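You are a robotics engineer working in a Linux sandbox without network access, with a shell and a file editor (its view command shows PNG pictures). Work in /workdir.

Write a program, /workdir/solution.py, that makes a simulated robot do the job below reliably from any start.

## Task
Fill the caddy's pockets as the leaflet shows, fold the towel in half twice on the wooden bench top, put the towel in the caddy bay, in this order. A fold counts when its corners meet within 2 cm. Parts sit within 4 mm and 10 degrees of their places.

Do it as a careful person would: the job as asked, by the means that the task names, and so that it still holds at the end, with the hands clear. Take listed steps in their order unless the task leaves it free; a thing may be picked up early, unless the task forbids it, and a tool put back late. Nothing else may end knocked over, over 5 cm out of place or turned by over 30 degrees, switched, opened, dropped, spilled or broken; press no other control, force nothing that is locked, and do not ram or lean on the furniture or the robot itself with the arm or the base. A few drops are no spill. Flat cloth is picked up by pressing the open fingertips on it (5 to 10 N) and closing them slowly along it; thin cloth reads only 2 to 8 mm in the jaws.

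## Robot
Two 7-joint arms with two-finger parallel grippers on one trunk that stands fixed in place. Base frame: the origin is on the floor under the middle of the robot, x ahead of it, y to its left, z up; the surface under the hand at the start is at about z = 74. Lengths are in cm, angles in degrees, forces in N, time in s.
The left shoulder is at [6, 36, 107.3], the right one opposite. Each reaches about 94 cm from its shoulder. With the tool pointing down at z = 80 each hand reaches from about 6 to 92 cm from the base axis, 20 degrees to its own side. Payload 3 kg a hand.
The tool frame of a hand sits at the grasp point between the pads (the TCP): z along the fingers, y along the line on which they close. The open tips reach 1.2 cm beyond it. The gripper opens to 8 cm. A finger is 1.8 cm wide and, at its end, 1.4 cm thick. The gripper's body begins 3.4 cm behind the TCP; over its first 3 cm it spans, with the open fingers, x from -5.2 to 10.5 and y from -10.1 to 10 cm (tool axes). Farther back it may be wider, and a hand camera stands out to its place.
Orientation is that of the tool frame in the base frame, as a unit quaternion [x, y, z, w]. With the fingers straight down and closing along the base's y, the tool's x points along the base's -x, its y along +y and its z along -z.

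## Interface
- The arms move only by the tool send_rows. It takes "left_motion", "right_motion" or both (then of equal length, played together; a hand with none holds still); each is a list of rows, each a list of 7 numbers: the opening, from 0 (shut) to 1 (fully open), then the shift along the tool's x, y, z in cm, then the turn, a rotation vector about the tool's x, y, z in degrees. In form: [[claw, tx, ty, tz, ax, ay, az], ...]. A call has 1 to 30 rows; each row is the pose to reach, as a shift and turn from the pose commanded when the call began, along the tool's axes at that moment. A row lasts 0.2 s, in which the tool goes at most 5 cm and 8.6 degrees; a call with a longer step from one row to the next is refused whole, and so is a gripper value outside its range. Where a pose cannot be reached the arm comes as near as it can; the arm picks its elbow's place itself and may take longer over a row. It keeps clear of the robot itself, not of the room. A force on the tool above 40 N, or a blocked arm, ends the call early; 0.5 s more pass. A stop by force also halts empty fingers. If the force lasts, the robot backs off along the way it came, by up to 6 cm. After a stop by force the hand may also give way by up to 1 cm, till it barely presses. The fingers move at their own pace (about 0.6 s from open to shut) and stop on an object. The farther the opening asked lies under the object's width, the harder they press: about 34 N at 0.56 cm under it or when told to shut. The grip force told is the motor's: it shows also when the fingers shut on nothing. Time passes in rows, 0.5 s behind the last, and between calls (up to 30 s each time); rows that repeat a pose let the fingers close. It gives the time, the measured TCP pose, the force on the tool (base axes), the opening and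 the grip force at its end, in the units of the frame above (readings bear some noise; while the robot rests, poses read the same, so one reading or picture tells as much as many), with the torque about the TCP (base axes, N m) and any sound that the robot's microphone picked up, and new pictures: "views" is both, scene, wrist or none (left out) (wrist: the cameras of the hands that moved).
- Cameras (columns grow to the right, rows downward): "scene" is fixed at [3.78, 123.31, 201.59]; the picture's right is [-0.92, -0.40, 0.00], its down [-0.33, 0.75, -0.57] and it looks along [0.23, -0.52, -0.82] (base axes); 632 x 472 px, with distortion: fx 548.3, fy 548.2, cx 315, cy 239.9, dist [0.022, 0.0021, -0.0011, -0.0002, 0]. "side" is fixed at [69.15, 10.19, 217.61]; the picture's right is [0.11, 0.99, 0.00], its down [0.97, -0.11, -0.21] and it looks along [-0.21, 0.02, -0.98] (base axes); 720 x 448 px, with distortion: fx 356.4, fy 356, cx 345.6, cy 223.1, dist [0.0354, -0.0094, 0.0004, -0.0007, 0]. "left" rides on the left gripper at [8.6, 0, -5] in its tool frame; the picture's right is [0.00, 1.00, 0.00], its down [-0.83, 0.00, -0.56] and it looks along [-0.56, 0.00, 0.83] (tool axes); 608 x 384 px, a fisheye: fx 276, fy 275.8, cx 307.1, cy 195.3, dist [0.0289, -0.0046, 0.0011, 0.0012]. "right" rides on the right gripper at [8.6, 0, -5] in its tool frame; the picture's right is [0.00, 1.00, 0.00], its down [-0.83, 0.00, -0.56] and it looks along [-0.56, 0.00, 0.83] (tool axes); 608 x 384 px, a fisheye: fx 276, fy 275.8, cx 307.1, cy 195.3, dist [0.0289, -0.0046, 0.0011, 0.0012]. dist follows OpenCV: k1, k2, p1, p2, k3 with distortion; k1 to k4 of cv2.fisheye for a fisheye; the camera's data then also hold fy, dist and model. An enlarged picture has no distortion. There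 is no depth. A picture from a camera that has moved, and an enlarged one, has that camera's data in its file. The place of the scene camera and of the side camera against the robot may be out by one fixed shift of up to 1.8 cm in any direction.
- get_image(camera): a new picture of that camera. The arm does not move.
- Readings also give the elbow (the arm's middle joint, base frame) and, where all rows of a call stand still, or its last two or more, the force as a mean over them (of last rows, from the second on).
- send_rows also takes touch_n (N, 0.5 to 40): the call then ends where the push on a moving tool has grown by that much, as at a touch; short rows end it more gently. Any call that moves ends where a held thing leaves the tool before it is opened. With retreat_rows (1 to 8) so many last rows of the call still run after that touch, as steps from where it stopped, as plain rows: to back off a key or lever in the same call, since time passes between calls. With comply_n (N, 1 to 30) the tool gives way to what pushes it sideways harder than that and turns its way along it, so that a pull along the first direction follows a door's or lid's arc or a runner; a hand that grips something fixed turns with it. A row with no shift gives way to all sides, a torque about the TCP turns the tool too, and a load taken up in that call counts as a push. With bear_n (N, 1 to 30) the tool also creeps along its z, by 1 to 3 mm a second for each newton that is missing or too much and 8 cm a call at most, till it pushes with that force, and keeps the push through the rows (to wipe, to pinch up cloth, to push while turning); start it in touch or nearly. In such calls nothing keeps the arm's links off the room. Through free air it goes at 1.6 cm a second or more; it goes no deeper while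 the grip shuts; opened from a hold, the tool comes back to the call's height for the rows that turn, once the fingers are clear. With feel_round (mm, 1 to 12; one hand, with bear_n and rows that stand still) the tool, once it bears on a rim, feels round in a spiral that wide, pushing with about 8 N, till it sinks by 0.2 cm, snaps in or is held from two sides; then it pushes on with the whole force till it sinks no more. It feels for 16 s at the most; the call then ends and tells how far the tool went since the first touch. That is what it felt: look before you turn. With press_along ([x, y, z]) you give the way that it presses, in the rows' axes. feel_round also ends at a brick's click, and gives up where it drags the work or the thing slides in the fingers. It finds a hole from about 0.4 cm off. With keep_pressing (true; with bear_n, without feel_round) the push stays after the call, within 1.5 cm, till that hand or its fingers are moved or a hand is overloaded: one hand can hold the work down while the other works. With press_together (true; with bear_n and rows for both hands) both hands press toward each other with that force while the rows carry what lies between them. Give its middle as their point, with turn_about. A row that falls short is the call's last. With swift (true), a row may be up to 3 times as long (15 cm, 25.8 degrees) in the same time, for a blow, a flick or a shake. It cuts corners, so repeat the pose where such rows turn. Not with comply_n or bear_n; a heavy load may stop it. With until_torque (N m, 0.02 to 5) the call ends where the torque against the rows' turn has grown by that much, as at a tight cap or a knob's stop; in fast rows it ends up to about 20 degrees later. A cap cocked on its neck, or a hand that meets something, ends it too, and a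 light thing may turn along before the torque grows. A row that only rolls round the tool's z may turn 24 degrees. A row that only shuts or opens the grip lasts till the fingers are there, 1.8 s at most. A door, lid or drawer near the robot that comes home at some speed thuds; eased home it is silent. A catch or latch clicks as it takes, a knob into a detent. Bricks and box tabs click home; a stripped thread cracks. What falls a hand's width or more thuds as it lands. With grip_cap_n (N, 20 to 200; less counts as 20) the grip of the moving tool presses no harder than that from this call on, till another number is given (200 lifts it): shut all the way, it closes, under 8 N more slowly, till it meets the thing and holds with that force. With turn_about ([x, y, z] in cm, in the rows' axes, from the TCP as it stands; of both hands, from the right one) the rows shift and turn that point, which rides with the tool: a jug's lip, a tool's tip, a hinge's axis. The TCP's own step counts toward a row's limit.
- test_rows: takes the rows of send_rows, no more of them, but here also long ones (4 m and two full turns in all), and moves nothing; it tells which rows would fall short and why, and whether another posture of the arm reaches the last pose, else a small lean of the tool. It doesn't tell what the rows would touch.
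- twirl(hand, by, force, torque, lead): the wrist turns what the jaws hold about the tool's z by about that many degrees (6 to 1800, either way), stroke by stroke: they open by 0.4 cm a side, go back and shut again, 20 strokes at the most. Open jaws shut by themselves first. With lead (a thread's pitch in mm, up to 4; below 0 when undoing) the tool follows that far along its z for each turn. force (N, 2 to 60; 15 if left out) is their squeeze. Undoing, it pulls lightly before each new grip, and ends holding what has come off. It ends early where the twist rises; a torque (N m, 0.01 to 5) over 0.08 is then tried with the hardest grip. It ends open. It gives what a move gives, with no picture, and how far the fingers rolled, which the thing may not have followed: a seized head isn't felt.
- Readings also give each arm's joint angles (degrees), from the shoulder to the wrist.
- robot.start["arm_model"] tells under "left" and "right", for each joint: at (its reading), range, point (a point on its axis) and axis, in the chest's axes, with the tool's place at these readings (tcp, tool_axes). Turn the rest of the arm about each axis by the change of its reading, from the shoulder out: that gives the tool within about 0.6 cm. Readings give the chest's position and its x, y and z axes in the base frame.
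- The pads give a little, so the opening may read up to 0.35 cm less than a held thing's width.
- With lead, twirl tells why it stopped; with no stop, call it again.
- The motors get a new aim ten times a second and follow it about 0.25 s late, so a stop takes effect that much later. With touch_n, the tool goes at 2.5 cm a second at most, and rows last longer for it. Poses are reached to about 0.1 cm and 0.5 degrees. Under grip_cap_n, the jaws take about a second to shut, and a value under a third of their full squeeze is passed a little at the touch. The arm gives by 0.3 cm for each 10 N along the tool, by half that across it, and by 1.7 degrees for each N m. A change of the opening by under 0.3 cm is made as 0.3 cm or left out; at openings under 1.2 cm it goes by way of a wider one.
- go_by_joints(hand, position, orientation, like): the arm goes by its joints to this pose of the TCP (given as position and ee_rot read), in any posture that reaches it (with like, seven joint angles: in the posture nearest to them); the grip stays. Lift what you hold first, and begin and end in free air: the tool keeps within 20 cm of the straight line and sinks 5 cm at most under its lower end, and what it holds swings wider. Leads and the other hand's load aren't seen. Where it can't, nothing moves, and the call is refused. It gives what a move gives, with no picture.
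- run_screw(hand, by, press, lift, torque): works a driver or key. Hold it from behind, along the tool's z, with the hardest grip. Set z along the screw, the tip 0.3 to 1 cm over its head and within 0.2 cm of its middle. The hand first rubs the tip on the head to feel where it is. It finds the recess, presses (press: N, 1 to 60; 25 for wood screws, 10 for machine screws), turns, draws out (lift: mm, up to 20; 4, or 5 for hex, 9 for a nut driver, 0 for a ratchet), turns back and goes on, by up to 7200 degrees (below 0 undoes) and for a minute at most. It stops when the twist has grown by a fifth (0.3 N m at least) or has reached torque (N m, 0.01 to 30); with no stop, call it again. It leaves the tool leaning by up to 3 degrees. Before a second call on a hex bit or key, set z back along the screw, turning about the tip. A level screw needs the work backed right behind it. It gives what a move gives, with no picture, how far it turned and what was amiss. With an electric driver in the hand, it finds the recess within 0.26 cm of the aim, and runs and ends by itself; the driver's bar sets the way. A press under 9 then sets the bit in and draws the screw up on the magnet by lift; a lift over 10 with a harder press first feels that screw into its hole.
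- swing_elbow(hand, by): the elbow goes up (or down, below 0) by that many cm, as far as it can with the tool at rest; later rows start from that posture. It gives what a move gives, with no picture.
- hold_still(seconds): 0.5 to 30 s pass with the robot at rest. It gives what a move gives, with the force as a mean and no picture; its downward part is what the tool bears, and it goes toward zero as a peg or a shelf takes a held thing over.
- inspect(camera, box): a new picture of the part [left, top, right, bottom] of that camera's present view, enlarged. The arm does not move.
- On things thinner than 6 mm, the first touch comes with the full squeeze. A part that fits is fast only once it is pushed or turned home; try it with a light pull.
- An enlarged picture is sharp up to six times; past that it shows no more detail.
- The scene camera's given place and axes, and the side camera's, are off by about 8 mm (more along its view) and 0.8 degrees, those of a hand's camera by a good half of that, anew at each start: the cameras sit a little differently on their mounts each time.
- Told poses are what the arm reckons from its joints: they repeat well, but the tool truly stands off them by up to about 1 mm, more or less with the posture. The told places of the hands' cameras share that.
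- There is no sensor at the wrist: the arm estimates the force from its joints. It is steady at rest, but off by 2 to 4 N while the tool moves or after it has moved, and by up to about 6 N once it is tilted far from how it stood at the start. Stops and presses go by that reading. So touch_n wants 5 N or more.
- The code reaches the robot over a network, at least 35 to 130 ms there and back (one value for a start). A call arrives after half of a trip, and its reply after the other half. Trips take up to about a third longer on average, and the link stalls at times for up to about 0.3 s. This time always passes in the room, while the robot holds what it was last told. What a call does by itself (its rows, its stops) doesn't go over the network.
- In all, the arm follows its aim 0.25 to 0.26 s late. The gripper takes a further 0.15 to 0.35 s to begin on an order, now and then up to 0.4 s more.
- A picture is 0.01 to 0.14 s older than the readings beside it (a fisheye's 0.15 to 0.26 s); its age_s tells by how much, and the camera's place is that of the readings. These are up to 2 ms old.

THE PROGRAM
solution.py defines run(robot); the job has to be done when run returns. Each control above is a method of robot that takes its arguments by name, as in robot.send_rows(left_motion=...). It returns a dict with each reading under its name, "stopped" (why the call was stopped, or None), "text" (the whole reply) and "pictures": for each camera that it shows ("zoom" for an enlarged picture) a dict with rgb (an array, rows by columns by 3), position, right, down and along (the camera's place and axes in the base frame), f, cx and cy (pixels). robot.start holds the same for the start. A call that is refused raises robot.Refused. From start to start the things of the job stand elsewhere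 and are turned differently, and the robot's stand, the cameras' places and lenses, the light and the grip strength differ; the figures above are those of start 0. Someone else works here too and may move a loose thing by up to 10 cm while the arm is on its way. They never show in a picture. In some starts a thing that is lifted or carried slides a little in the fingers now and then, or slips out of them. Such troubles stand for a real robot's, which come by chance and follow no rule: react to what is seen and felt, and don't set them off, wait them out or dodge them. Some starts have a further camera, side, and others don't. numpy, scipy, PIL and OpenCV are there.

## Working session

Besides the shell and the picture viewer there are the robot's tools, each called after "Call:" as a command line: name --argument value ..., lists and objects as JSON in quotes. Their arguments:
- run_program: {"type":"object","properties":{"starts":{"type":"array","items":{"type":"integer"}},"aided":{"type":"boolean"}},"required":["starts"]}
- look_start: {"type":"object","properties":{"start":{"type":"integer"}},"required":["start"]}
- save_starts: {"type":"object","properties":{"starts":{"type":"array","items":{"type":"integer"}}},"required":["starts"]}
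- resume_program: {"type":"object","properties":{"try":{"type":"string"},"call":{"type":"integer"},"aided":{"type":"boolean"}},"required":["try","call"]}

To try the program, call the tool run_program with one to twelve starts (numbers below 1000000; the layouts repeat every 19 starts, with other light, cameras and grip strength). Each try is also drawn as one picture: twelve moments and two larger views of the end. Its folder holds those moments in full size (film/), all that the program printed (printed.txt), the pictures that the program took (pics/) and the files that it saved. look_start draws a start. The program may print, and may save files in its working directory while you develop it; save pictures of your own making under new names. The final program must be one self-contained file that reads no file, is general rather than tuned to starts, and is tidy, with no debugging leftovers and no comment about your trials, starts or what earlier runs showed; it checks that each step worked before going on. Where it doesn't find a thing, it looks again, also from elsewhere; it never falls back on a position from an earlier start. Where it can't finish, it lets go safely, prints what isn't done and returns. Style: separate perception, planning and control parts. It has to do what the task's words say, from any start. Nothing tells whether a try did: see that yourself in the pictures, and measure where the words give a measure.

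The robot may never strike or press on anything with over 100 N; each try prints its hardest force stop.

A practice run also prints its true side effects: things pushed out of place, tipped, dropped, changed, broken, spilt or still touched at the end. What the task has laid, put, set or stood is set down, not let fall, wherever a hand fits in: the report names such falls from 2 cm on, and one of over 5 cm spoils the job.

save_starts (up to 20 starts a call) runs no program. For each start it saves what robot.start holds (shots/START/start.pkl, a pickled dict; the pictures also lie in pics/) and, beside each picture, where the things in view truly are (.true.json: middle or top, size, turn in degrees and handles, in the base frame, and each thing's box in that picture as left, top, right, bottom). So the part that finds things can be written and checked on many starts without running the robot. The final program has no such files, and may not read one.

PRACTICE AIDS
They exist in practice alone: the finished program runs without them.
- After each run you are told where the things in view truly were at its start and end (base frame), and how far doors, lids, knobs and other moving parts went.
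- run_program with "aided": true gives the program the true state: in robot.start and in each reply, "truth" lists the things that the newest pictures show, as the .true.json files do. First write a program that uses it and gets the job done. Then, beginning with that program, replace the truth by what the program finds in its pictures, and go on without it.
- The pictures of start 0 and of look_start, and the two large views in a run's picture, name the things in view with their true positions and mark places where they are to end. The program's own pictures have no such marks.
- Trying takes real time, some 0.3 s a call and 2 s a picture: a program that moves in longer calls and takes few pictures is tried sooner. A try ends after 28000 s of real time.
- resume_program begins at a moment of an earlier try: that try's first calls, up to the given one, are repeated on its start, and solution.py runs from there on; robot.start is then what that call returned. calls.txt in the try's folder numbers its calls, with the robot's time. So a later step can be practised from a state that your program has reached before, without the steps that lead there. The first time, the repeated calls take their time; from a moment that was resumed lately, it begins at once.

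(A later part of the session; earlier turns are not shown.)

Call:
run_program --starts '[76,77,79,80,81,82,84,85,87,89,90,94]' --aided true

```text
start 76: the program ran to its end; ended at 859 s after 464 calls; force stops 1, the hardest at 40 N; side effects: none; picture: runs/101_start76/film.png
truly, at the start (base frame, cm): spare servo middle [42.7, -13.2, 77.2], turned -90.0 degrees; grease pot middle [53.1, -10.1, 77.6], turned -118.0 degrees; fuse case middle [38.1, -13.2, 77.3], turned -90.0 degrees; spare motor middle [47.7, -13.2, 78.5], turned -90.0 degrees; purple cell middle [62.9, -11.0, 78.6], turned -90.0 degrees; purple cell middle [62.9, -15.4, 78.6], turned -90.0 degrees; battery pack middle [54.4, -23.1, 75.0], turned -175.0 degrees; towel middle [50.5, 39.5, 76.1], its own corners [[55.9, 37.6, 74.1], [53.2, 50.4, 75.6], [51.2, 48.2, 74.1], [39.9, 30.4, 74.1]], 25% lying open; wooden bench top top [67.5, 37.0, 74.0], turned 90.0 degrees; caddy bay top [50.5, 13.0, 74.6], turned -90.0 degrees; spares board middle [50.5, -13.2, 75.2], turned -90.0 degrees; pit caddy middle [50.5, 9.0, 75.5], turned -90.0 degrees; pit kit leaflet middle [80.0, 23.4, 87.3], turned -94.0 degrees
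truly, at the end (base frame, cm): spare servo middle [37.9, -0.9, 76.7], turned -90.0 degrees; grease pot middle [42.9, -1.1, 77.1], turned -155.0 degrees; fuse case middle [47.8, -0.9, 76.8], turned -89.0 degrees; spare motor middle [53.1, -1.0, 78.0], turned -91.0 degrees; purple cell middle [58.3, 1.1, 78.1], turned -109.0 degrees; purple cell middle [58.3, -2.9, 78.1], turned -85.0 degrees; battery pack middle [62.9, -1.0, 78.2], turned -90.0 degrees; towel middle [37.3, 58.1, 74.3], its own corners [[28.1, 64.2, 73.3], [28.8, 64.4, 73.5], [27.9, 64.6, 73.8], [28.0, 63.9, 73.6]], 26% lying open; wooden bench top top [67.5, 37.0, 74.0], turned 90.0 degrees; caddy bay top [50.5, 13.0, 74.6], turned -90.0 degrees; folded team t-shirt middle [48.9, 77.7, 77.1], turned -89.0 degrees; folded team t-shirt middle [49.8, 78.2, 75.0], turned -91.0 degrees; spares board middle [50.5, -13.2, 75.2], turned -90.0 degrees; pit caddy middle [50.5, 9.0, 75.5], turned -90.0 degrees; team t-shirt middle [78.5, 60.8, 76.6], its own corners (two of the hem, then the upper outer ends) [[84.0, 63.1, 74.6], [81.4, 58.5, 74.2], [77.6, 64.2, 74.1], [78.6, 46.2, 74.7]], the middle of its top edge [74.5, 57.0, 74.2], 20% lying open; processor module middle [57.1, -52.8, 76.4], turned -90.0 degrees
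Stopped: time cap.
Not done: the towel does not lie neatly folded in the bay.

start 77: the program ran to its end; ended at 1002 s after 508 calls; force stops 1, the hardest at 40 N; side effects: none; picture: runs/101_start77/film.png
truly, at the start (base frame, cm): spare servo middle [42.7, -13.2, 77.2], turned -90.0 degrees; grease pot middle [53.1, -13.2, 77.6], turned -90.0 degrees; fuse case middle [33.2, -6.3, 75.1], turned 42.0 degrees; spare motor middle [47.6, -10.3, 78.5], turned -105.0 degrees; purple cell middle [62.9, -11.0, 78.6], turned -90.0 degrees; purple cell middle [62.9, -15.4, 78.6], turned -90.0 degrees; battery pack middle [58.0, -13.2, 78.7], turned -90.0 degrees; towel middle [54.8, 45.4, 75.9], its own corners [[59.0, 45.1, 74.1], [61.9, 56.2, 74.1], [54.7, 58.2, 74.1], [41.8, 39.1, 74.1]], 31% lying open; wooden bench top top [67.5, 37.0, 74.0], turned 90.0 degrees; caddy bay top [50.5, 12.9, 74.6], turned -90.0 degrees; processor module middle [57.1, -52.8, 76.4], turned -90.0 degrees; cube relay middle [62.7, -57.4, 76.9], turned -90.0 degrees; cube relay middle [62.7, -51.2, 76.9], turned -90.0 degrees; module board middle [65.5, -57.3, 75.0], turned -90.0 degrees; driver module middle [68.3, -57.4, 76.6], turned -90.0 degrees; driver module middle [68.3, -51.4, 76.6], turned -90.0 degrees
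truly, at the end (base frame, cm): spare servo middle [37.9, -0.2, 76.7], turned -94.0 degrees; grease pot middle [42.7, -0.5, 77.1], turned -135.0 degrees; fuse case middle [47.7, -0.9, 76.8], turned -94.0 degrees; spare motor middle [53.0, -1.2, 78.0], turned -108.0 degrees; purple cell middle [58.2, 0.5, 78.1], turned 172.0 degrees; purple cell middle [58.0, -3.4, 78.1], turned -122.0 degrees; battery pack middle [62.9, -1.7, 78.2], turned -94.0 degrees; towel middle [49.9, 12.7, 75.0], its own corners [[60.0, 7.1, 75.7], [59.9, 7.0, 75.8], [59.1, 6.7, 74.7], [59.6, 7.6, 75.4]], 27% lying open; wooden bench top top [67.5, 37.0, 74.0], turned 90.0 degrees; caddy bay top [51.3, 13.0, 74.6], turned -94.0 degrees; pit kit leaflet middle [79.9, 21.9, 87.3], turned -86.0 degrees; pit caddy middle [51.1, 9.0, 75.5], turned -94.0 degrees; spares board middle [50.5, -13.2, 75.2], turned -90.0 degrees; processor module middle [57.1, -52.8, 76.4], turned -90.0 degrees; cube relay middle [62.7, -51.2, 76.9], turned -90.0 degrees
Done.

start 79: the program ran to its end; ended at 751 s after 414 calls; force stops 1, the hardest at 40 N; side effects: none; picture: runs/101_start79/film.png
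truly, at the start (base frame, cm): spare servo middle [46.2, -16.8, 77.2], turned 16.0 degrees; grease pot middle [52.4, -15.8, 77.6], turned 5.0 degrees; fuse case middle [35.1, -20.6, 75.1], turned 160.0 degrees; spare motor middle [48.2, -9.2, 78.5], turned 167.0 degrees; purple cell middle [54.4, -11.2, 78.6], turned -104.0 degrees; purple cell middle [69.5, -16.7, 75.0], turned -93.0 degrees; battery pack middle [57.9, -12.9, 78.7], turned -92.0 degrees; towel middle [52.5, 35.1, 76.1], its own corners [[56.4, 35.0, 74.1], [60.5, 42.7, 76.9], [53.2, 43.9, 74.1], [42.4, 27.0, 74.1]], 24% lying open; wooden bench top top [67.5, 37.0, 74.0], turned 90.0 degrees; caddy bay top [50.5, 12.9, 74.6], turned -90.0 degrees; spares board middle [50.4, -12.6, 75.2], turned -92.0 degrees; pit caddy middle [50.5, 9.0, 75.5], turned -90.0 degrees; pit kit leaflet middle [80.2, 21.5, 87.3], turned -85.0 degrees
truly, at the end (base frame, cm): spare servo middle [38.0, -0.9, 76.7], turned -89.0 degrees; grease pot middle [42.8, -1.0, 77.1], turned -15.0 degrees; fuse case middle [47.8, -1.1, 76.8], turned -90.0 degrees; spare motor middle [53.1, -0.9, 78.0], turned 121.0 degrees; purple cell middle [58.3, 1.1, 78.1], turned -122.0 degrees; purple cell middle [58.3, -2.8, 78.1], turned 84.0 degrees; battery pack middle [63.1, -0.9, 78.2], turned -90.0 degrees; towel middle [49.7, 12.7, 74.9], its own corners [[59.5, 7.6, 75.2], [59.3, 6.7, 74.7], [59.8, 7.2, 76.0], [59.6, 7.6, 75.8]], 27% lying open; wooden bench top top [67.5, 37.0, 74.0], turned 90.0 degrees; caddy bay top [50.6, 13.0, 74.6], turned -90.0 degrees; pit kit leaflet middle [80.2, 21.5, 87.3], turned -85.0 degrees; pit caddy middle [50.6, 9.0, 75.5], turned -90.0 degrees; spares board middle [50.4, -12.6, 75.2],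 turned -92.0 degrees; processor module middle [57.1, -52.8, 76.4], turned -90.0 degrees; cube relay middle [62.7, -51.2, 76.9], turned -90.0 degrees
Done.

start 80: the program ran to its end; ended at 1039 s after 631 calls; force stops 0; side effects: none; picture: runs/101_start80/film.png
truly, at the start (base frame, cm): spare servo middle [42.7, -13.2, 77.2], turned -90.0 degrees; grease pot middle [53.5, -16.1, 77.6], turned -141.0 degrees; fuse case middle [36.0, -17.2, 77.3], turned 131.0 degrees; spare motor middle [47.7, -13.2, 78.5], turned -90.0 degrees; purple cell middle [47.2, -21.6, 75.0], turned -176.0 degrees; purple cell middle [69.8, -12.9, 75.1], turned -91.0 degrees; battery pack middle [58.9, -16.4, 78.7], turned 81.0 degrees; towel middle [50.9, 35.7, 75.7], its own corners [[56.0, 35.6, 74.1], [56.3, 45.2, 77.2], [48.8, 45.8, 74.1], [41.6, 23.5, 74.1]], 30% lying open; wooden bench top top [67.5, 37.0, 74.0], turned 90.0 degrees; caddy bay top [50.5, 12.9, 74.6], turned -90.0 degrees; spares board middle [50.5, -13.2, 75.2], turned -90.0 degrees; pit caddy middle [50.5, 9.0, 75.5], turned -90.0 degrees; pit kit leaflet middle [80.3, 20.8, 87.3], turned -99.0 degrees; cube relay middle [62.7, -51.2, 76.9], turned -90.0 degrees
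truly, at the end (base frame, cm): spare servo middle [38.0, -1.0, 76.7], turned -90.0 degrees; grease pot middle [42.8, -1.0, 77.1], turned 136.0 degrees; fuse case middle [47.9, -0.9, 76.8], turned -89.0 degrees; spare motor middle [53.1, -0.9, 78.0], turned -77.0 degrees; purple cell middle [58.2, -2.9, 78.1], turned 42.0 degrees; purple cell middle [58.2, 0.9, 78.1], turned 135.0 degrees; battery pack middle [63.0, -0.9, 78.2], turned -89.0 degrees; towel middle [54.1, 37.4, 74.7], its own corners [[60.1, 61.2, 76.9], [40.6, 44.9, 74.7], [60.3, 14.5, 74.7], [41.1, 29.2, 74.1]], 58% lying open; wooden bench top top [67.5, 37.0, 74.0], turned 90.0 degrees; caddy bay top [50.5, 13.0, 74.6], turned -90.0 degrees; pit caddy middle [50.5, 9.0, 75.5], turned -90.0 degrees; team t-shirt middle [78.5, 60.8, 76.6], its own corners (two of the hem, then the upper outer ends) [[84.0, 63.1, 74.6], [81.4, 58.4, 74.2], [77.6, 64.2, 74.1], [78.7, 46.2, 74.7]], the middle of its top edge [74.5, 57.0, 74.2], 20% lying open; pit kit leaflet middle [80.3, 20.8, 87.3], turned -99.0 degrees; folded team t-shirt middle [49.0, 77.7, 77.1], turned -89.0 degrees; folded team t-shirt middle [49.8, 78.2, 75.0], turned -91.0 degrees; spares board middle [50.5, -13.2, 75.2], turned -90.0 degrees
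Stopped: time cap.
Not done: the towel does not lie neatly folded in the bay.

start 81: the program ran to its end; ended at 842 s after 445 calls; force stops 0; side effects: none; picture: runs/101_start81/film.png
truly, at the start (base frame, cm): spare servo middle [42.7, -13.2, 77.2], turned -90.0 degrees; grease pot middle [38.2, -9.7, 77.6], turned 153.0 degrees; fuse case middle [37.9, -19.7, 76.8], turned 127.0 degrees; spare motor middle [48.9, -12.0, 78.5], turned 73.0 degrees; purple cell middle [62.9, -11.0, 78.6], turned -90.0 degrees; purple cell middle [62.9, -15.4, 78.6], turned -90.0 degrees; battery pack middle [58.0, -13.2, 78.7], turned -90.0 degrees; towel middle [49.2, 39.3, 76.3], its own corners [[54.3, 40.2, 74.1], [52.4, 51.7, 75.2], [55.0, 40.7, 78.5], [40.0, 29.4, 74.1]], 24% lying open; wooden bench top top [67.5, 37.0, 74.0], turned 90.0 degrees; caddy bay top [50.5, 13.0, 74.6], turned -90.0 degrees; processor module middle [57.1, -52.8, 76.4], turned -90.0 degrees; cube relay middle [62.7, -57.3, 76.9], turned -90.0 degrees; cube relay middle [62.7, -51.1, 76.9], turned -90.0 degrees; pit kit leaflet middle [82.2, 23.5, 87.3], turned -85.0 degrees; module board middle [65.5, -57.3, 75.0], turned -90.0 degrees; driver module middle [68.3, -57.3, 76.6], turned -90.0 degrees
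truly, at the end (base frame, cm): spare servo middle [38.0, -0.8, 76.7], turned -91.0 degrees; grease pot middle [42.8, -0.8, 77.1], turned 64.0 degrees; fuse case middle [47.9, -0.9, 76.8], turned -92.0 degrees; spare motor middle [53.1, -0.9, 78.0], turned 54.0 degrees; purple cell middle [58.3, 0.9, 78.1], turned -173.0 degrees; purple cell middle [58.3, -2.9, 78.1], turned -95.0 degrees; battery pack middle [63.1, -1.0, 78.2], turned -91.0 degrees; towel middle [47.3, 46.5, 74.1], its own corners [[34.1, 66.7, 74.1], [61.6, 64.4, 74.5], [61.1, 26.8, 74.6], [34.3, 27.2, 75.0]], 97% lying open; wooden bench top top [67.5, 37.0, 74.0], turned 90.0 degrees; caddy bay top [50.8, 13.1, 74.6], turned -91.0 degrees; pit kit leaflet middle [82.2, 23.5, 87.3], turned -85.0 degrees; pit caddy middle [50.7, 9.1, 75.5], turned -91.0 degrees; spares board middle [50.5, -13.2, 75.2], turned -90.0 degrees; team t-shirt middle [78.5, 60.8, 76.6], its own corners (two of the hem, then the upper outer ends) [[84.0, 63.1, 74.6], [81.4, 58.5, 74.2], [77.6, 64.2, 74.1], [78.6, 46.2, 74.7]], the middle of its top edge [74.5, 57.0, 74.2], 20% lying open; processor module middle [57.1, -52.8, 76.4], turned -90.0 degrees; cube relay middle [62.7, -51.1, 76.9], turned -90.0 degrees
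Stopped: time cap.
Not done: the towel does not lie neatly folded in the bay.

start 82: the program ran to its end; ended at 694 s after 379 calls; force stops 0; side effects: none; picture: runs/101_start82/film.png
truly, at the start (base frame, cm): spare servo middle [42.7, -13.2, 77.2], turned -90.0 degrees; grease pot middle [59.2, -13.7, 77.6], turned -150.0 degrees; fuse case middle [39.9, -21.4, 75.1], turned 18.0 degrees; spare motor middle [69.5, -22.0, 75.8], turned 43.0 degrees; purple cell middle [58.5, -8.9, 78.6], turned -13.0 degrees; purple cell middle [54.3, -17.5, 78.6], turned -76.0 degrees; battery pack middle [47.5, -12.7, 78.7], turned -95.0 degrees; towel middle [46.9, 39.3, 76.2], its own corners [[51.7, 39.6, 74.1], [49.4, 50.8, 74.1], [49.2, 47.7, 76.1], [37.5, 30.6, 74.1]], 24% lying open; wooden bench top top [67.5, 37.0, 74.0], turned 90.0 degrees; caddy bay top [50.5, 13.0, 74.6], turned -90.0 degrees; spares board middle [50.5, -13.2, 75.2], turned -90.0 degrees; pit caddy middle [50.5, 9.0, 75.5], turned -90.0 degrees; pit kit leaflet middle [77.9, 23.6, 87.3], turned -90.0 degrees
truly, at the end (base frame, cm): spare servo middle [37.9, -0.9, 76.7], turned -89.0 degrees; grease pot middle [42.8, -0.9, 77.1], turned 162.0 degrees; fuse case middle [47.7, -1.0, 76.8], turned -90.0 degrees; spare motor middle [53.1, -0.9, 78.0], turned -71.0 degrees; purple cell middle [58.2, 1.1, 78.1], turned -66.0 degrees; purple cell middle [58.2, -2.8, 78.1], turned -55.0 degrees; battery pack middle [62.8, -0.9, 78.2], turned -90.0 degrees; towel middle [50.3, 13.9, 75.0], its own corners [[59.5, 7.8, 75.2], [59.7, 7.3, 75.4], [58.9, 6.9, 74.7], [60.0, 8.0, 75.3]], 27% lying open; wooden bench top top [67.5, 37.0, 74.0], turned 90.0 degrees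; caddy bay top [50.5, 13.0, 74.6], turned -90.0 degrees; pit kit leaflet middle [77.9, 23.6, 87.3], turned -90.0 degrees; pit caddy middle [50.5, 9.1, 75.5], turned -90.0 degrees; spares board middle [50.5, -13.2, 75.2], turned -90.0 degrees; processor module middle [57.1, -52.8, 76.4], turned -90.0 degrees; cube relay middle [62.7, -51.1, 76.9], turned -90.0 degrees
Done.

start 84: the program ran to its end; ended at 840 s after 452 calls; force stops 1, the hardest at 40 N; side effects: none; picture: runs/101_start84/film.png
truly, at the start (base frame, cm): spare servo middle [42.7, -23.2, 77.2], turned -90.0 degrees; grease pot middle [53.1, -23.2, 77.6], turned -90.0 degrees; fuse case middle [38.1, -23.2, 77.3], turned -90.0 degrees; spare motor middle [47.7, -23.2, 78.5], turned -90.0 degrees; purple cell middle [62.9, -21.0, 78.6], turned -90.0 degrees; purple cell middle [53.6, -19.1, 78.6], turned 79.0 degrees; battery pack middle [59.0, -27.6, 78.7], turned 101.0 degrees; towel middle [52.0, 27.7, 76.4], its own corners [[56.3, 28.8, 74.1], [54.0, 37.5, 77.1], [54.2, 24.8, 80.7], [42.1, 21.7, 74.1]], 24% lying open; wooden bench top top [67.5, 27.0, 74.0], turned 90.0 degrees; caddy bay top [50.5, 2.9, 74.6], turned -90.0 degrees; spares board middle [50.5, -23.2, 75.2], turned -90.0 degrees; pit kit leaflet middle [79.2, 14.2, 87.3], turned -90.0 degrees; pit caddy middle [50.5, -1.0, 75.5], turned -90.0 degrees
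truly, at the end (base frame, cm): spare servo middle [38.0, -11.0, 76.7], turned -90.0 degrees; grease pot middle [42.7, -11.1, 77.1], turned -124.0 degrees; fuse case middle [47.7, -11.1, 76.8], turned -90.0 degrees; spare motor middle [53.1, -11.0, 78.0], turned -82.0 degrees; purple cell middle [58.2, -13.0, 78.1], turned -94.0 degrees; purple cell middle [58.2, -9.1, 78.1], turned 27.0 degrees; battery pack middle [63.0, -11.0, 78.2], turned -90.0 degrees; towel middle [45.2, 45.2, 74.4], its own corners [[35.4, 50.7, 74.5], [35.8, 50.7, 76.5], [36.3, 51.6, 74.1], [35.6, 50.4, 74.1]], 26% lying open; wooden bench top top [67.5, 27.0, 74.0], turned 90.0 degrees; caddy bay top [50.5, 2.9, 74.6], turned -90.0 degrees; folded team t-shirt middle [49.0, 67.7, 77.1], turned -89.0 degrees; folded team t-shirt middle [49.8, 68.2, 75.0], turned -91.0 degrees; spares board middle [50.5, -23.2, 75.2], turned -90.0 degrees; pit caddy middle [50.5, -1.0, 75.5], turned -90.0 degrees; processor module middle [57.1, -62.8, 76.4], turned -90.0 degrees; cube relay middle [62.7, -61.2, 76.9], turned -90.0 degrees
Stopped: time cap.
Not done: the towel does not lie neatly folded in the bay.

start 85: the program ran to its end; ended at 930 s after 541 calls; force stops 0; side effects: none; picture: runs/101_start85/film.png
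truly, at the start (base frame, cm): spare servo middle [42.7, -3.2, 77.2], turned -90.0 degrees; grease pot middle [53.1, -3.2, 77.6], turned -90.0 degrees; fuse case middle [38.1, -3.2, 77.3], turned -90.0 degrees; spare motor middle [47.7, -3.2, 78.5], turned -90.0 degrees; purple cell middle [54.4, 3.9, 77.5], turned 73.0 degrees; purple cell middle [49.1, -11.2, 75.0], turned -1.0 degrees; battery pack middle [68.1, -12.8, 75.0], turned -156.0 degrees; towel middle [52.3, 48.5, 76.1], its own corners [[57.5, 46.5, 74.1], [57.4, 59.9, 77.2], [48.6, 55.7, 74.1], [42.9, 38.4, 74.1]], 27% lying open; wooden bench top top [67.5, 47.0, 74.0], turned 90.0 degrees; caddy bay top [50.5, 23.0, 74.6], turned -90.0 degrees; spares board middle [50.5, -3.2, 75.2], turned -90.0 degrees; pit caddy middle [50.5, 19.0, 75.5], turned -90.0 degrees
truly, at the end (base frame, cm): spare servo middle [37.9, 8.9, 76.7], turned -89.0 degrees; grease pot middle [42.8, 9.0, 77.1], turned -134.0 degrees; fuse case middle [47.7, 8.9, 76.8], turned -90.0 degrees; spare motor middle [53.1, 9.0, 78.0], turned -92.0 degrees; purple cell middle [58.2, 10.9, 78.1], turned 16.0 degrees; purple cell middle [58.3, 7.0, 78.1], turned 21.0 degrees; battery pack middle [62.9, 8.9, 78.2], turned -90.0 degrees; towel middle [43.0, 54.5, 74.3], its own corners [[37.2, 74.4, 74.1], [36.6, 73.3, 74.1], [37.3, 34.7, 75.8], [38.1, 35.6, 75.2]], 50% lying open; wooden bench top top [67.5, 47.0, 74.0], turned 90.0 degrees; caddy bay top [50.5, 22.9, 74.6], turned -90.0 degrees; folded team t-shirt middle [49.0, 87.7, 77.1], turned -89.0 degrees; folded team t-shirt middle [49.8, 88.2, 75.0], turned -91.0 degrees; spares board middle [50.5, -3.2, 75.2], turned -90.0 degrees; pit caddy middle [50.5, 19.0, 75.5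], turned -90.0 degrees; processor module middle [57.1, -42.8, 76.4], turned -90.0 degrees; cube relay middle [62.7, -41.2, 76.9], turned -90.0 degrees
Stopped: time cap.
Not done: the towel does not lie neatly folded in the bay.

start 87: the program ran to its end; ended at 867 s after 531 calls; force stops 0; side effects: none; picture: runs/101_start87/film.png
truly, at the start (base frame, cm): spare servo middle [42.5, -15.3, 77.2], turned -111.0 degrees; grease pot middle [53.1, -13.2, 77.6], turned -90.0 degrees; fuse case middle [36.4, -11.2, 77.3], turned 123.0 degrees; spare motor middle [49.6, -23.7, 75.8], turned 175.0 degrees; purple cell middle [62.9, -11.0, 78.6], turned -90.0 degrees; purple cell middle [48.1, -9.1, 78.6], turned -145.0 degrees; battery pack middle [58.0, -13.2, 78.7], turned -90.0 degrees; towel middle [52.4, 38.2, 76.0], its own corners [[57.0, 38.3, 74.1], [63.3, 45.2, 76.3], [51.5, 47.0, 76.0], [42.3, 31.0, 74.1]], 28% lying open; wooden bench top top [67.5, 37.0, 74.0], turned 90.0 degrees; caddy bay top [50.5, 12.9, 74.6], turned -90.0 degrees; spares board middle [50.5, -13.2, 75.2], turned -90.0 degrees; pit kit leaflet middle [79.0, 23.9, 87.3], turned -86.0 degrees; pit caddy middle [50.5, 9.0, 75.5], turned -90.0 degrees; cube relay middle [62.7, -51.2, 76.9], turned -90.0 degrees; driver module middle [68.3, -51.4, 76.6], turned -90.0 degrees; processor module middle [57.1, -52.8, 76.4], turned -90.0 degrees
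truly, at the end (base frame, cm): spare servo middle [37.5, -1.0, 76.7], turned -89.0 degrees; grease pot middle [42.3, -0.9, 77.1], turned -136.0 degrees; fuse case middle [47.2, -0.8, 76.8], turned -89.0 degrees; spare motor middle [52.6, -0.8, 78.0], turned 95.0 degrees; purple cell middle [57.7, 1.3, 78.1], turned -139.0 degrees; purple cell middle [57.8, -2.6, 78.1], turned -112.0 degrees; battery pack middle [62.5, -0.6, 78.2], turned -89.0 degrees; towel middle [40.9, 38.8, 74.9], its own corners [[55.6, 48.6, 74.1], [34.2, 58.5, 76.1], [52.9, 31.3, 74.1], [37.5, 16.2, 76.3]], 55% lying open; wooden bench top top [67.5, 37.0, 74.0], turned 90.0 degrees; caddy bay top [49.8, 13.1, 74.6], turned -89.0 degrees; pit caddy middle [49.8, 9.2, 75.5], turned -89.0 degrees; folded team t-shirt middle [49.0, 77.7, 77.1], turned -89.0 degrees; folded team t-shirt middle [49.8, 78.2, 75.0], turned -91.0 degrees; spares board middle [50.5, -13.2, 75.2], turned -90.0 degrees; pit kit leaflet middle [79.0, 23.9, 87.3], turned -86.0 degrees
Stopped: time cap.
Not done: the towel does not lie neatly folded in the bay.

start 89: the program ran to its end; ended at 874 s after 491 calls; force stops 1, the hardest at 40 N; side effects: none; picture: runs/101_start89/film.png
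truly, at the start (base frame, cm): spare servo middle [42.5, -12.8, 77.2], turned -92.0 degrees; grease pot middle [52.9, -13.2, 77.6], turned -92.0 degrees; fuse case middle [37.8, -10.3, 77.3], turned -15.0 degrees; spare motor middle [47.5, -13.0, 78.5], turned -92.0 degrees; purple cell middle [62.8, -11.3, 78.6], turned -92.0 degrees; purple cell middle [47.1, -17.2, 78.6], turned 81.0 degrees; battery pack middle [59.5, -23.0, 75.0], turned -15.0 degrees; towel middle [50.4, 42.2, 76.0], its own corners [[55.4, 40.7, 74.1], [54.8, 53.3, 75.1], [52.4, 50.8, 74.1], [38.9, 32.9, 74.1]], 29% lying open; wooden bench top top [67.5, 37.0, 74.0], turned 90.0 degrees; caddy bay top [50.5, 13.0, 74.6], turned -90.0 degrees; spares board middle [50.3, -13.1, 75.2], turned -92.0 degrees; pit kit leaflet middle [80.8, 21.0, 87.3], turned -93.0 degrees; pit caddy middle [50.5, 9.0, 75.5], turned -90.0 degrees; team t-shirt middle [78.5, 60.8, 76.6], its own corners (two of the hem, then the upper outer ends) [[84.0, 63.1, 74.6], [81.4, 58.5, 74.2], [77.6, 64.2, 74.1], [78.6, 46.2, 74.7]], the middle of its top edge [74.5, 57.0, 74.2], 20% lying open; cube relay middle [62.7, -51.1, 76.9], turned -90.0 degrees; green fuse middle [73.9, -50.7, 76.7], turned -90.0 degrees
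truly, at the end (base frame, cm): spare servo middle [38.1, -0.9, 76.7], turned -91.0 degrees; grease pot middle [42.9, -1.0, 77.1], turned -135.0 degrees; fuse case middle [47.9, -1.1, 76.8], turned -90.0 degrees; spare motor middle [53.2, -1.1, 78.0], turned -71.0 degrees; purple cell middle [58.4, 0.7, 78.1], turned -133.0 degrees; purple cell middle [58.4, -3.1, 78.1], turned 82.0 degrees; battery pack middle [63.1, -1.2, 78.2], turned -91.0 degrees; towel middle [48.5, 47.2, 74.3], its own corners [[36.3, 67.8, 74.1], [58.5, 61.6, 76.9], [57.8, 27.5, 75.8], [36.1, 29.2, 76.3]], 85% lying open; wooden bench top top [67.5, 37.0, 74.0], turned 90.0 degrees; caddy bay top [50.9, 12.9, 74.6], turned -91.0 degrees; team t-shirt middle [78.5, 60.8, 76.6], its own corners (two of the hem, then the upper outer ends) [[84.0, 63.1, 74.6], [81.4, 58.5, 74.2], [77.6, 64.2, 74.1], [78.6, 46.2, 74.7]], the middle of its top edge [74.5, 57.0, 74.2], 20% lying open; folded team t-shirt middle [48.9, 77.7, 77.1], turned -89.0 degrees; folded team t-shirt middle [49.8, 78.2, 75.0], turned -91.0 degrees; spares board middle [50.3, -13.1, 75.2], turned -92.0 degrees; pit caddy middle [50.8, 8.9, 75.5], turned -91.0 degrees; cube relay middle [62.7, -51.1, 76.9], turned -90.0 degrees
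Stopped: time cap.
Not done: the towel does not lie neatly folded in the bay.

start 90: the program ran to its end; ended at 608 s after 354 calls; force stops 0; side effects: none; picture: runs/101_start90/film.png
truly, at the start (base frame, cm): spare servo middle [42.7, -23.8, 77.2], turned -91.0 degrees; grease pot middle [53.1, -23.9, 77.6], turned -91.0 degrees; fuse case middle [36.7, -25.1, 77.3], turned -69.0 degrees; spare motor middle [47.7, -23.9, 78.5], turned -91.0 degrees; purple cell middle [62.9, -21.8, 78.6], turned -91.0 degrees; purple cell middle [50.7, -16.5, 77.2], turned -118.0 degrees; battery pack middle [58.0, -24.0, 78.7], turned -91.0 degrees; towel middle [57.0, 34.0, 75.8], its own corners [[62.0, 33.4, 74.1], [65.2, 42.5, 77.4], [55.6, 47.2, 74.1], [43.9, 26.7, 74.1]], 31% lying open; wooden bench top top [67.5, 27.0, 74.0], turned 90.0 degrees; caddy bay top [50.5, 3.0, 74.6], turned -90.0 degrees; spares board middle [50.5, -23.9, 75.2], turned -91.0 degrees; pit caddy middle [50.5, -0.9, 75.5], turned -90.0 degrees; pit kit leaflet middle [84.4, 12.9, 87.3], turned -86.0 degrees
truly, at the end (base frame, cm): spare servo middle [37.9, -10.8, 76.7], turned -90.0 degrees; grease pot middle [42.6, -10.9, 77.1], turned -125.0 degrees; fuse case middle [47.7, -11.0, 76.8], turned -90.0 degrees; spare motor middle [53.0, -10.9, 78.0], turned -100.0 degrees; purple cell middle [58.2, -9.0, 78.1], turned -176.0 degrees; purple cell middle [58.1, -13.0, 78.1], turned -135.0 degrees; battery pack middle [62.9, -10.9, 78.2], turned -90.0 degrees; towel middle [49.0, 3.6, 75.0], its own corners [[58.5, -2.6, 75.1], [58.7, -2.4, 75.0], [58.3, -2.5, 75.0], [57.9, -3.2, 75.0]], 27% lying open; wooden bench top top [67.5, 27.0, 74.0], turned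 90.0 degrees; caddy bay top [50.5, 3.0, 74.6], turned -90.0 degrees; pit caddy middle [50.5, -1.0, 75.5], turned -90.0 degrees; pit kit leaflet middle [84.4, 12.9, 87.3], turned -86.0 degrees; spares board middle [50.5, -23.9, 75.2], turned -91.0 degrees; processor module middle [57.1, -62.8, 76.4], turned -90.0 degrees; cube relay middle [62.7, -61.1, 76.9], turned -90.0 degrees
Done.

start 94: the program ran to its end; ended at 807 s after 452 calls; force stops 0; side effects: none; picture: runs/101_start94/film.png
truly, at the start (base frame, cm): spare servo middle [38.5, -6.8, 76.4], turned 180.0 degrees; grease pot middle [52.3, -10.2, 77.6], turned 83.0 degrees; fuse case middle [32.2, -19.6, 75.1], turned -22.0 degrees; spare motor middle [44.7, -15.4, 78.5], turned -124.0 degrees; purple cell middle [52.6, -16.9, 78.6], turned -178.0 degrees; purple cell middle [62.6, -15.6, 78.6], turned -91.0 degrees; battery pack middle [57.7, -13.3, 78.7], turned -91.0 degrees; towel middle [47.5, 39.1, 76.0], its own corners [[52.8, 39.3, 74.1], [51.1, 50.3, 74.1], [41.3, 51.2, 74.1], [38.8, 31.1, 74.1]], 29% lying open; wooden bench top top [67.5, 37.0, 74.0], turned 90.0 degrees; caddy bay top [50.5, 13.0, 74.6], turned -90.0 degrees; spares board middle [50.3, -13.2, 75.2], turned -91.0 degrees; pit caddy middle [50.5, 9.0, 75.5], turned -90.0 degrees; pit kit leaflet middle [81.4, 23.1, 87.3], turned -91.0 degrees
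truly, at the end (base frame, cm): spare servo middle [38.0, -1.0, 76.7], turned -90.0 degrees; grease pot middle [42.7, -1.0, 77.1], turned 39.0 degrees; fuse case middle [47.7, -0.8, 76.8], turned -90.0 degrees; spare motor middle [53.1, -0.8, 78.0], turned -165.0 degrees; purple cell middle [58.2, -2.8, 78.1], turned -179.0 degrees; purple cell middle [58.3, 1.1, 78.1], turned -107.0 degrees; battery pack middle [63.0, -0.9, 78.2], turned -90.0 degrees; towel middle [49.9, 13.8, 75.0], its own corners [[58.6, 7.3, 74.8], [59.5, 8.2, 74.7], [60.1, 8.0, 74.8], [59.3, 7.9, 76.5]], 27% lying open; wooden bench top top [67.5, 37.0, 74.0], turned 90.0 degrees; caddy bay top [50.5, 13.0, 74.6], turned -90.0 degrees; pit caddy middle [50.5, 9.1, 75.5], turned -90.0 degrees; pit kit leaflet middle [81.4, 23.1, 87.3], turned -91.0 degrees; spares board middle [50.3, -13.2, 75.2], turned -91.0 degrees; processor module middle [57.1, -52.8, 76.4], turned -90.0 degrees; cube relay middle [62.7, -51.1, 76.9], turned -90.0 degrees
Done.
```

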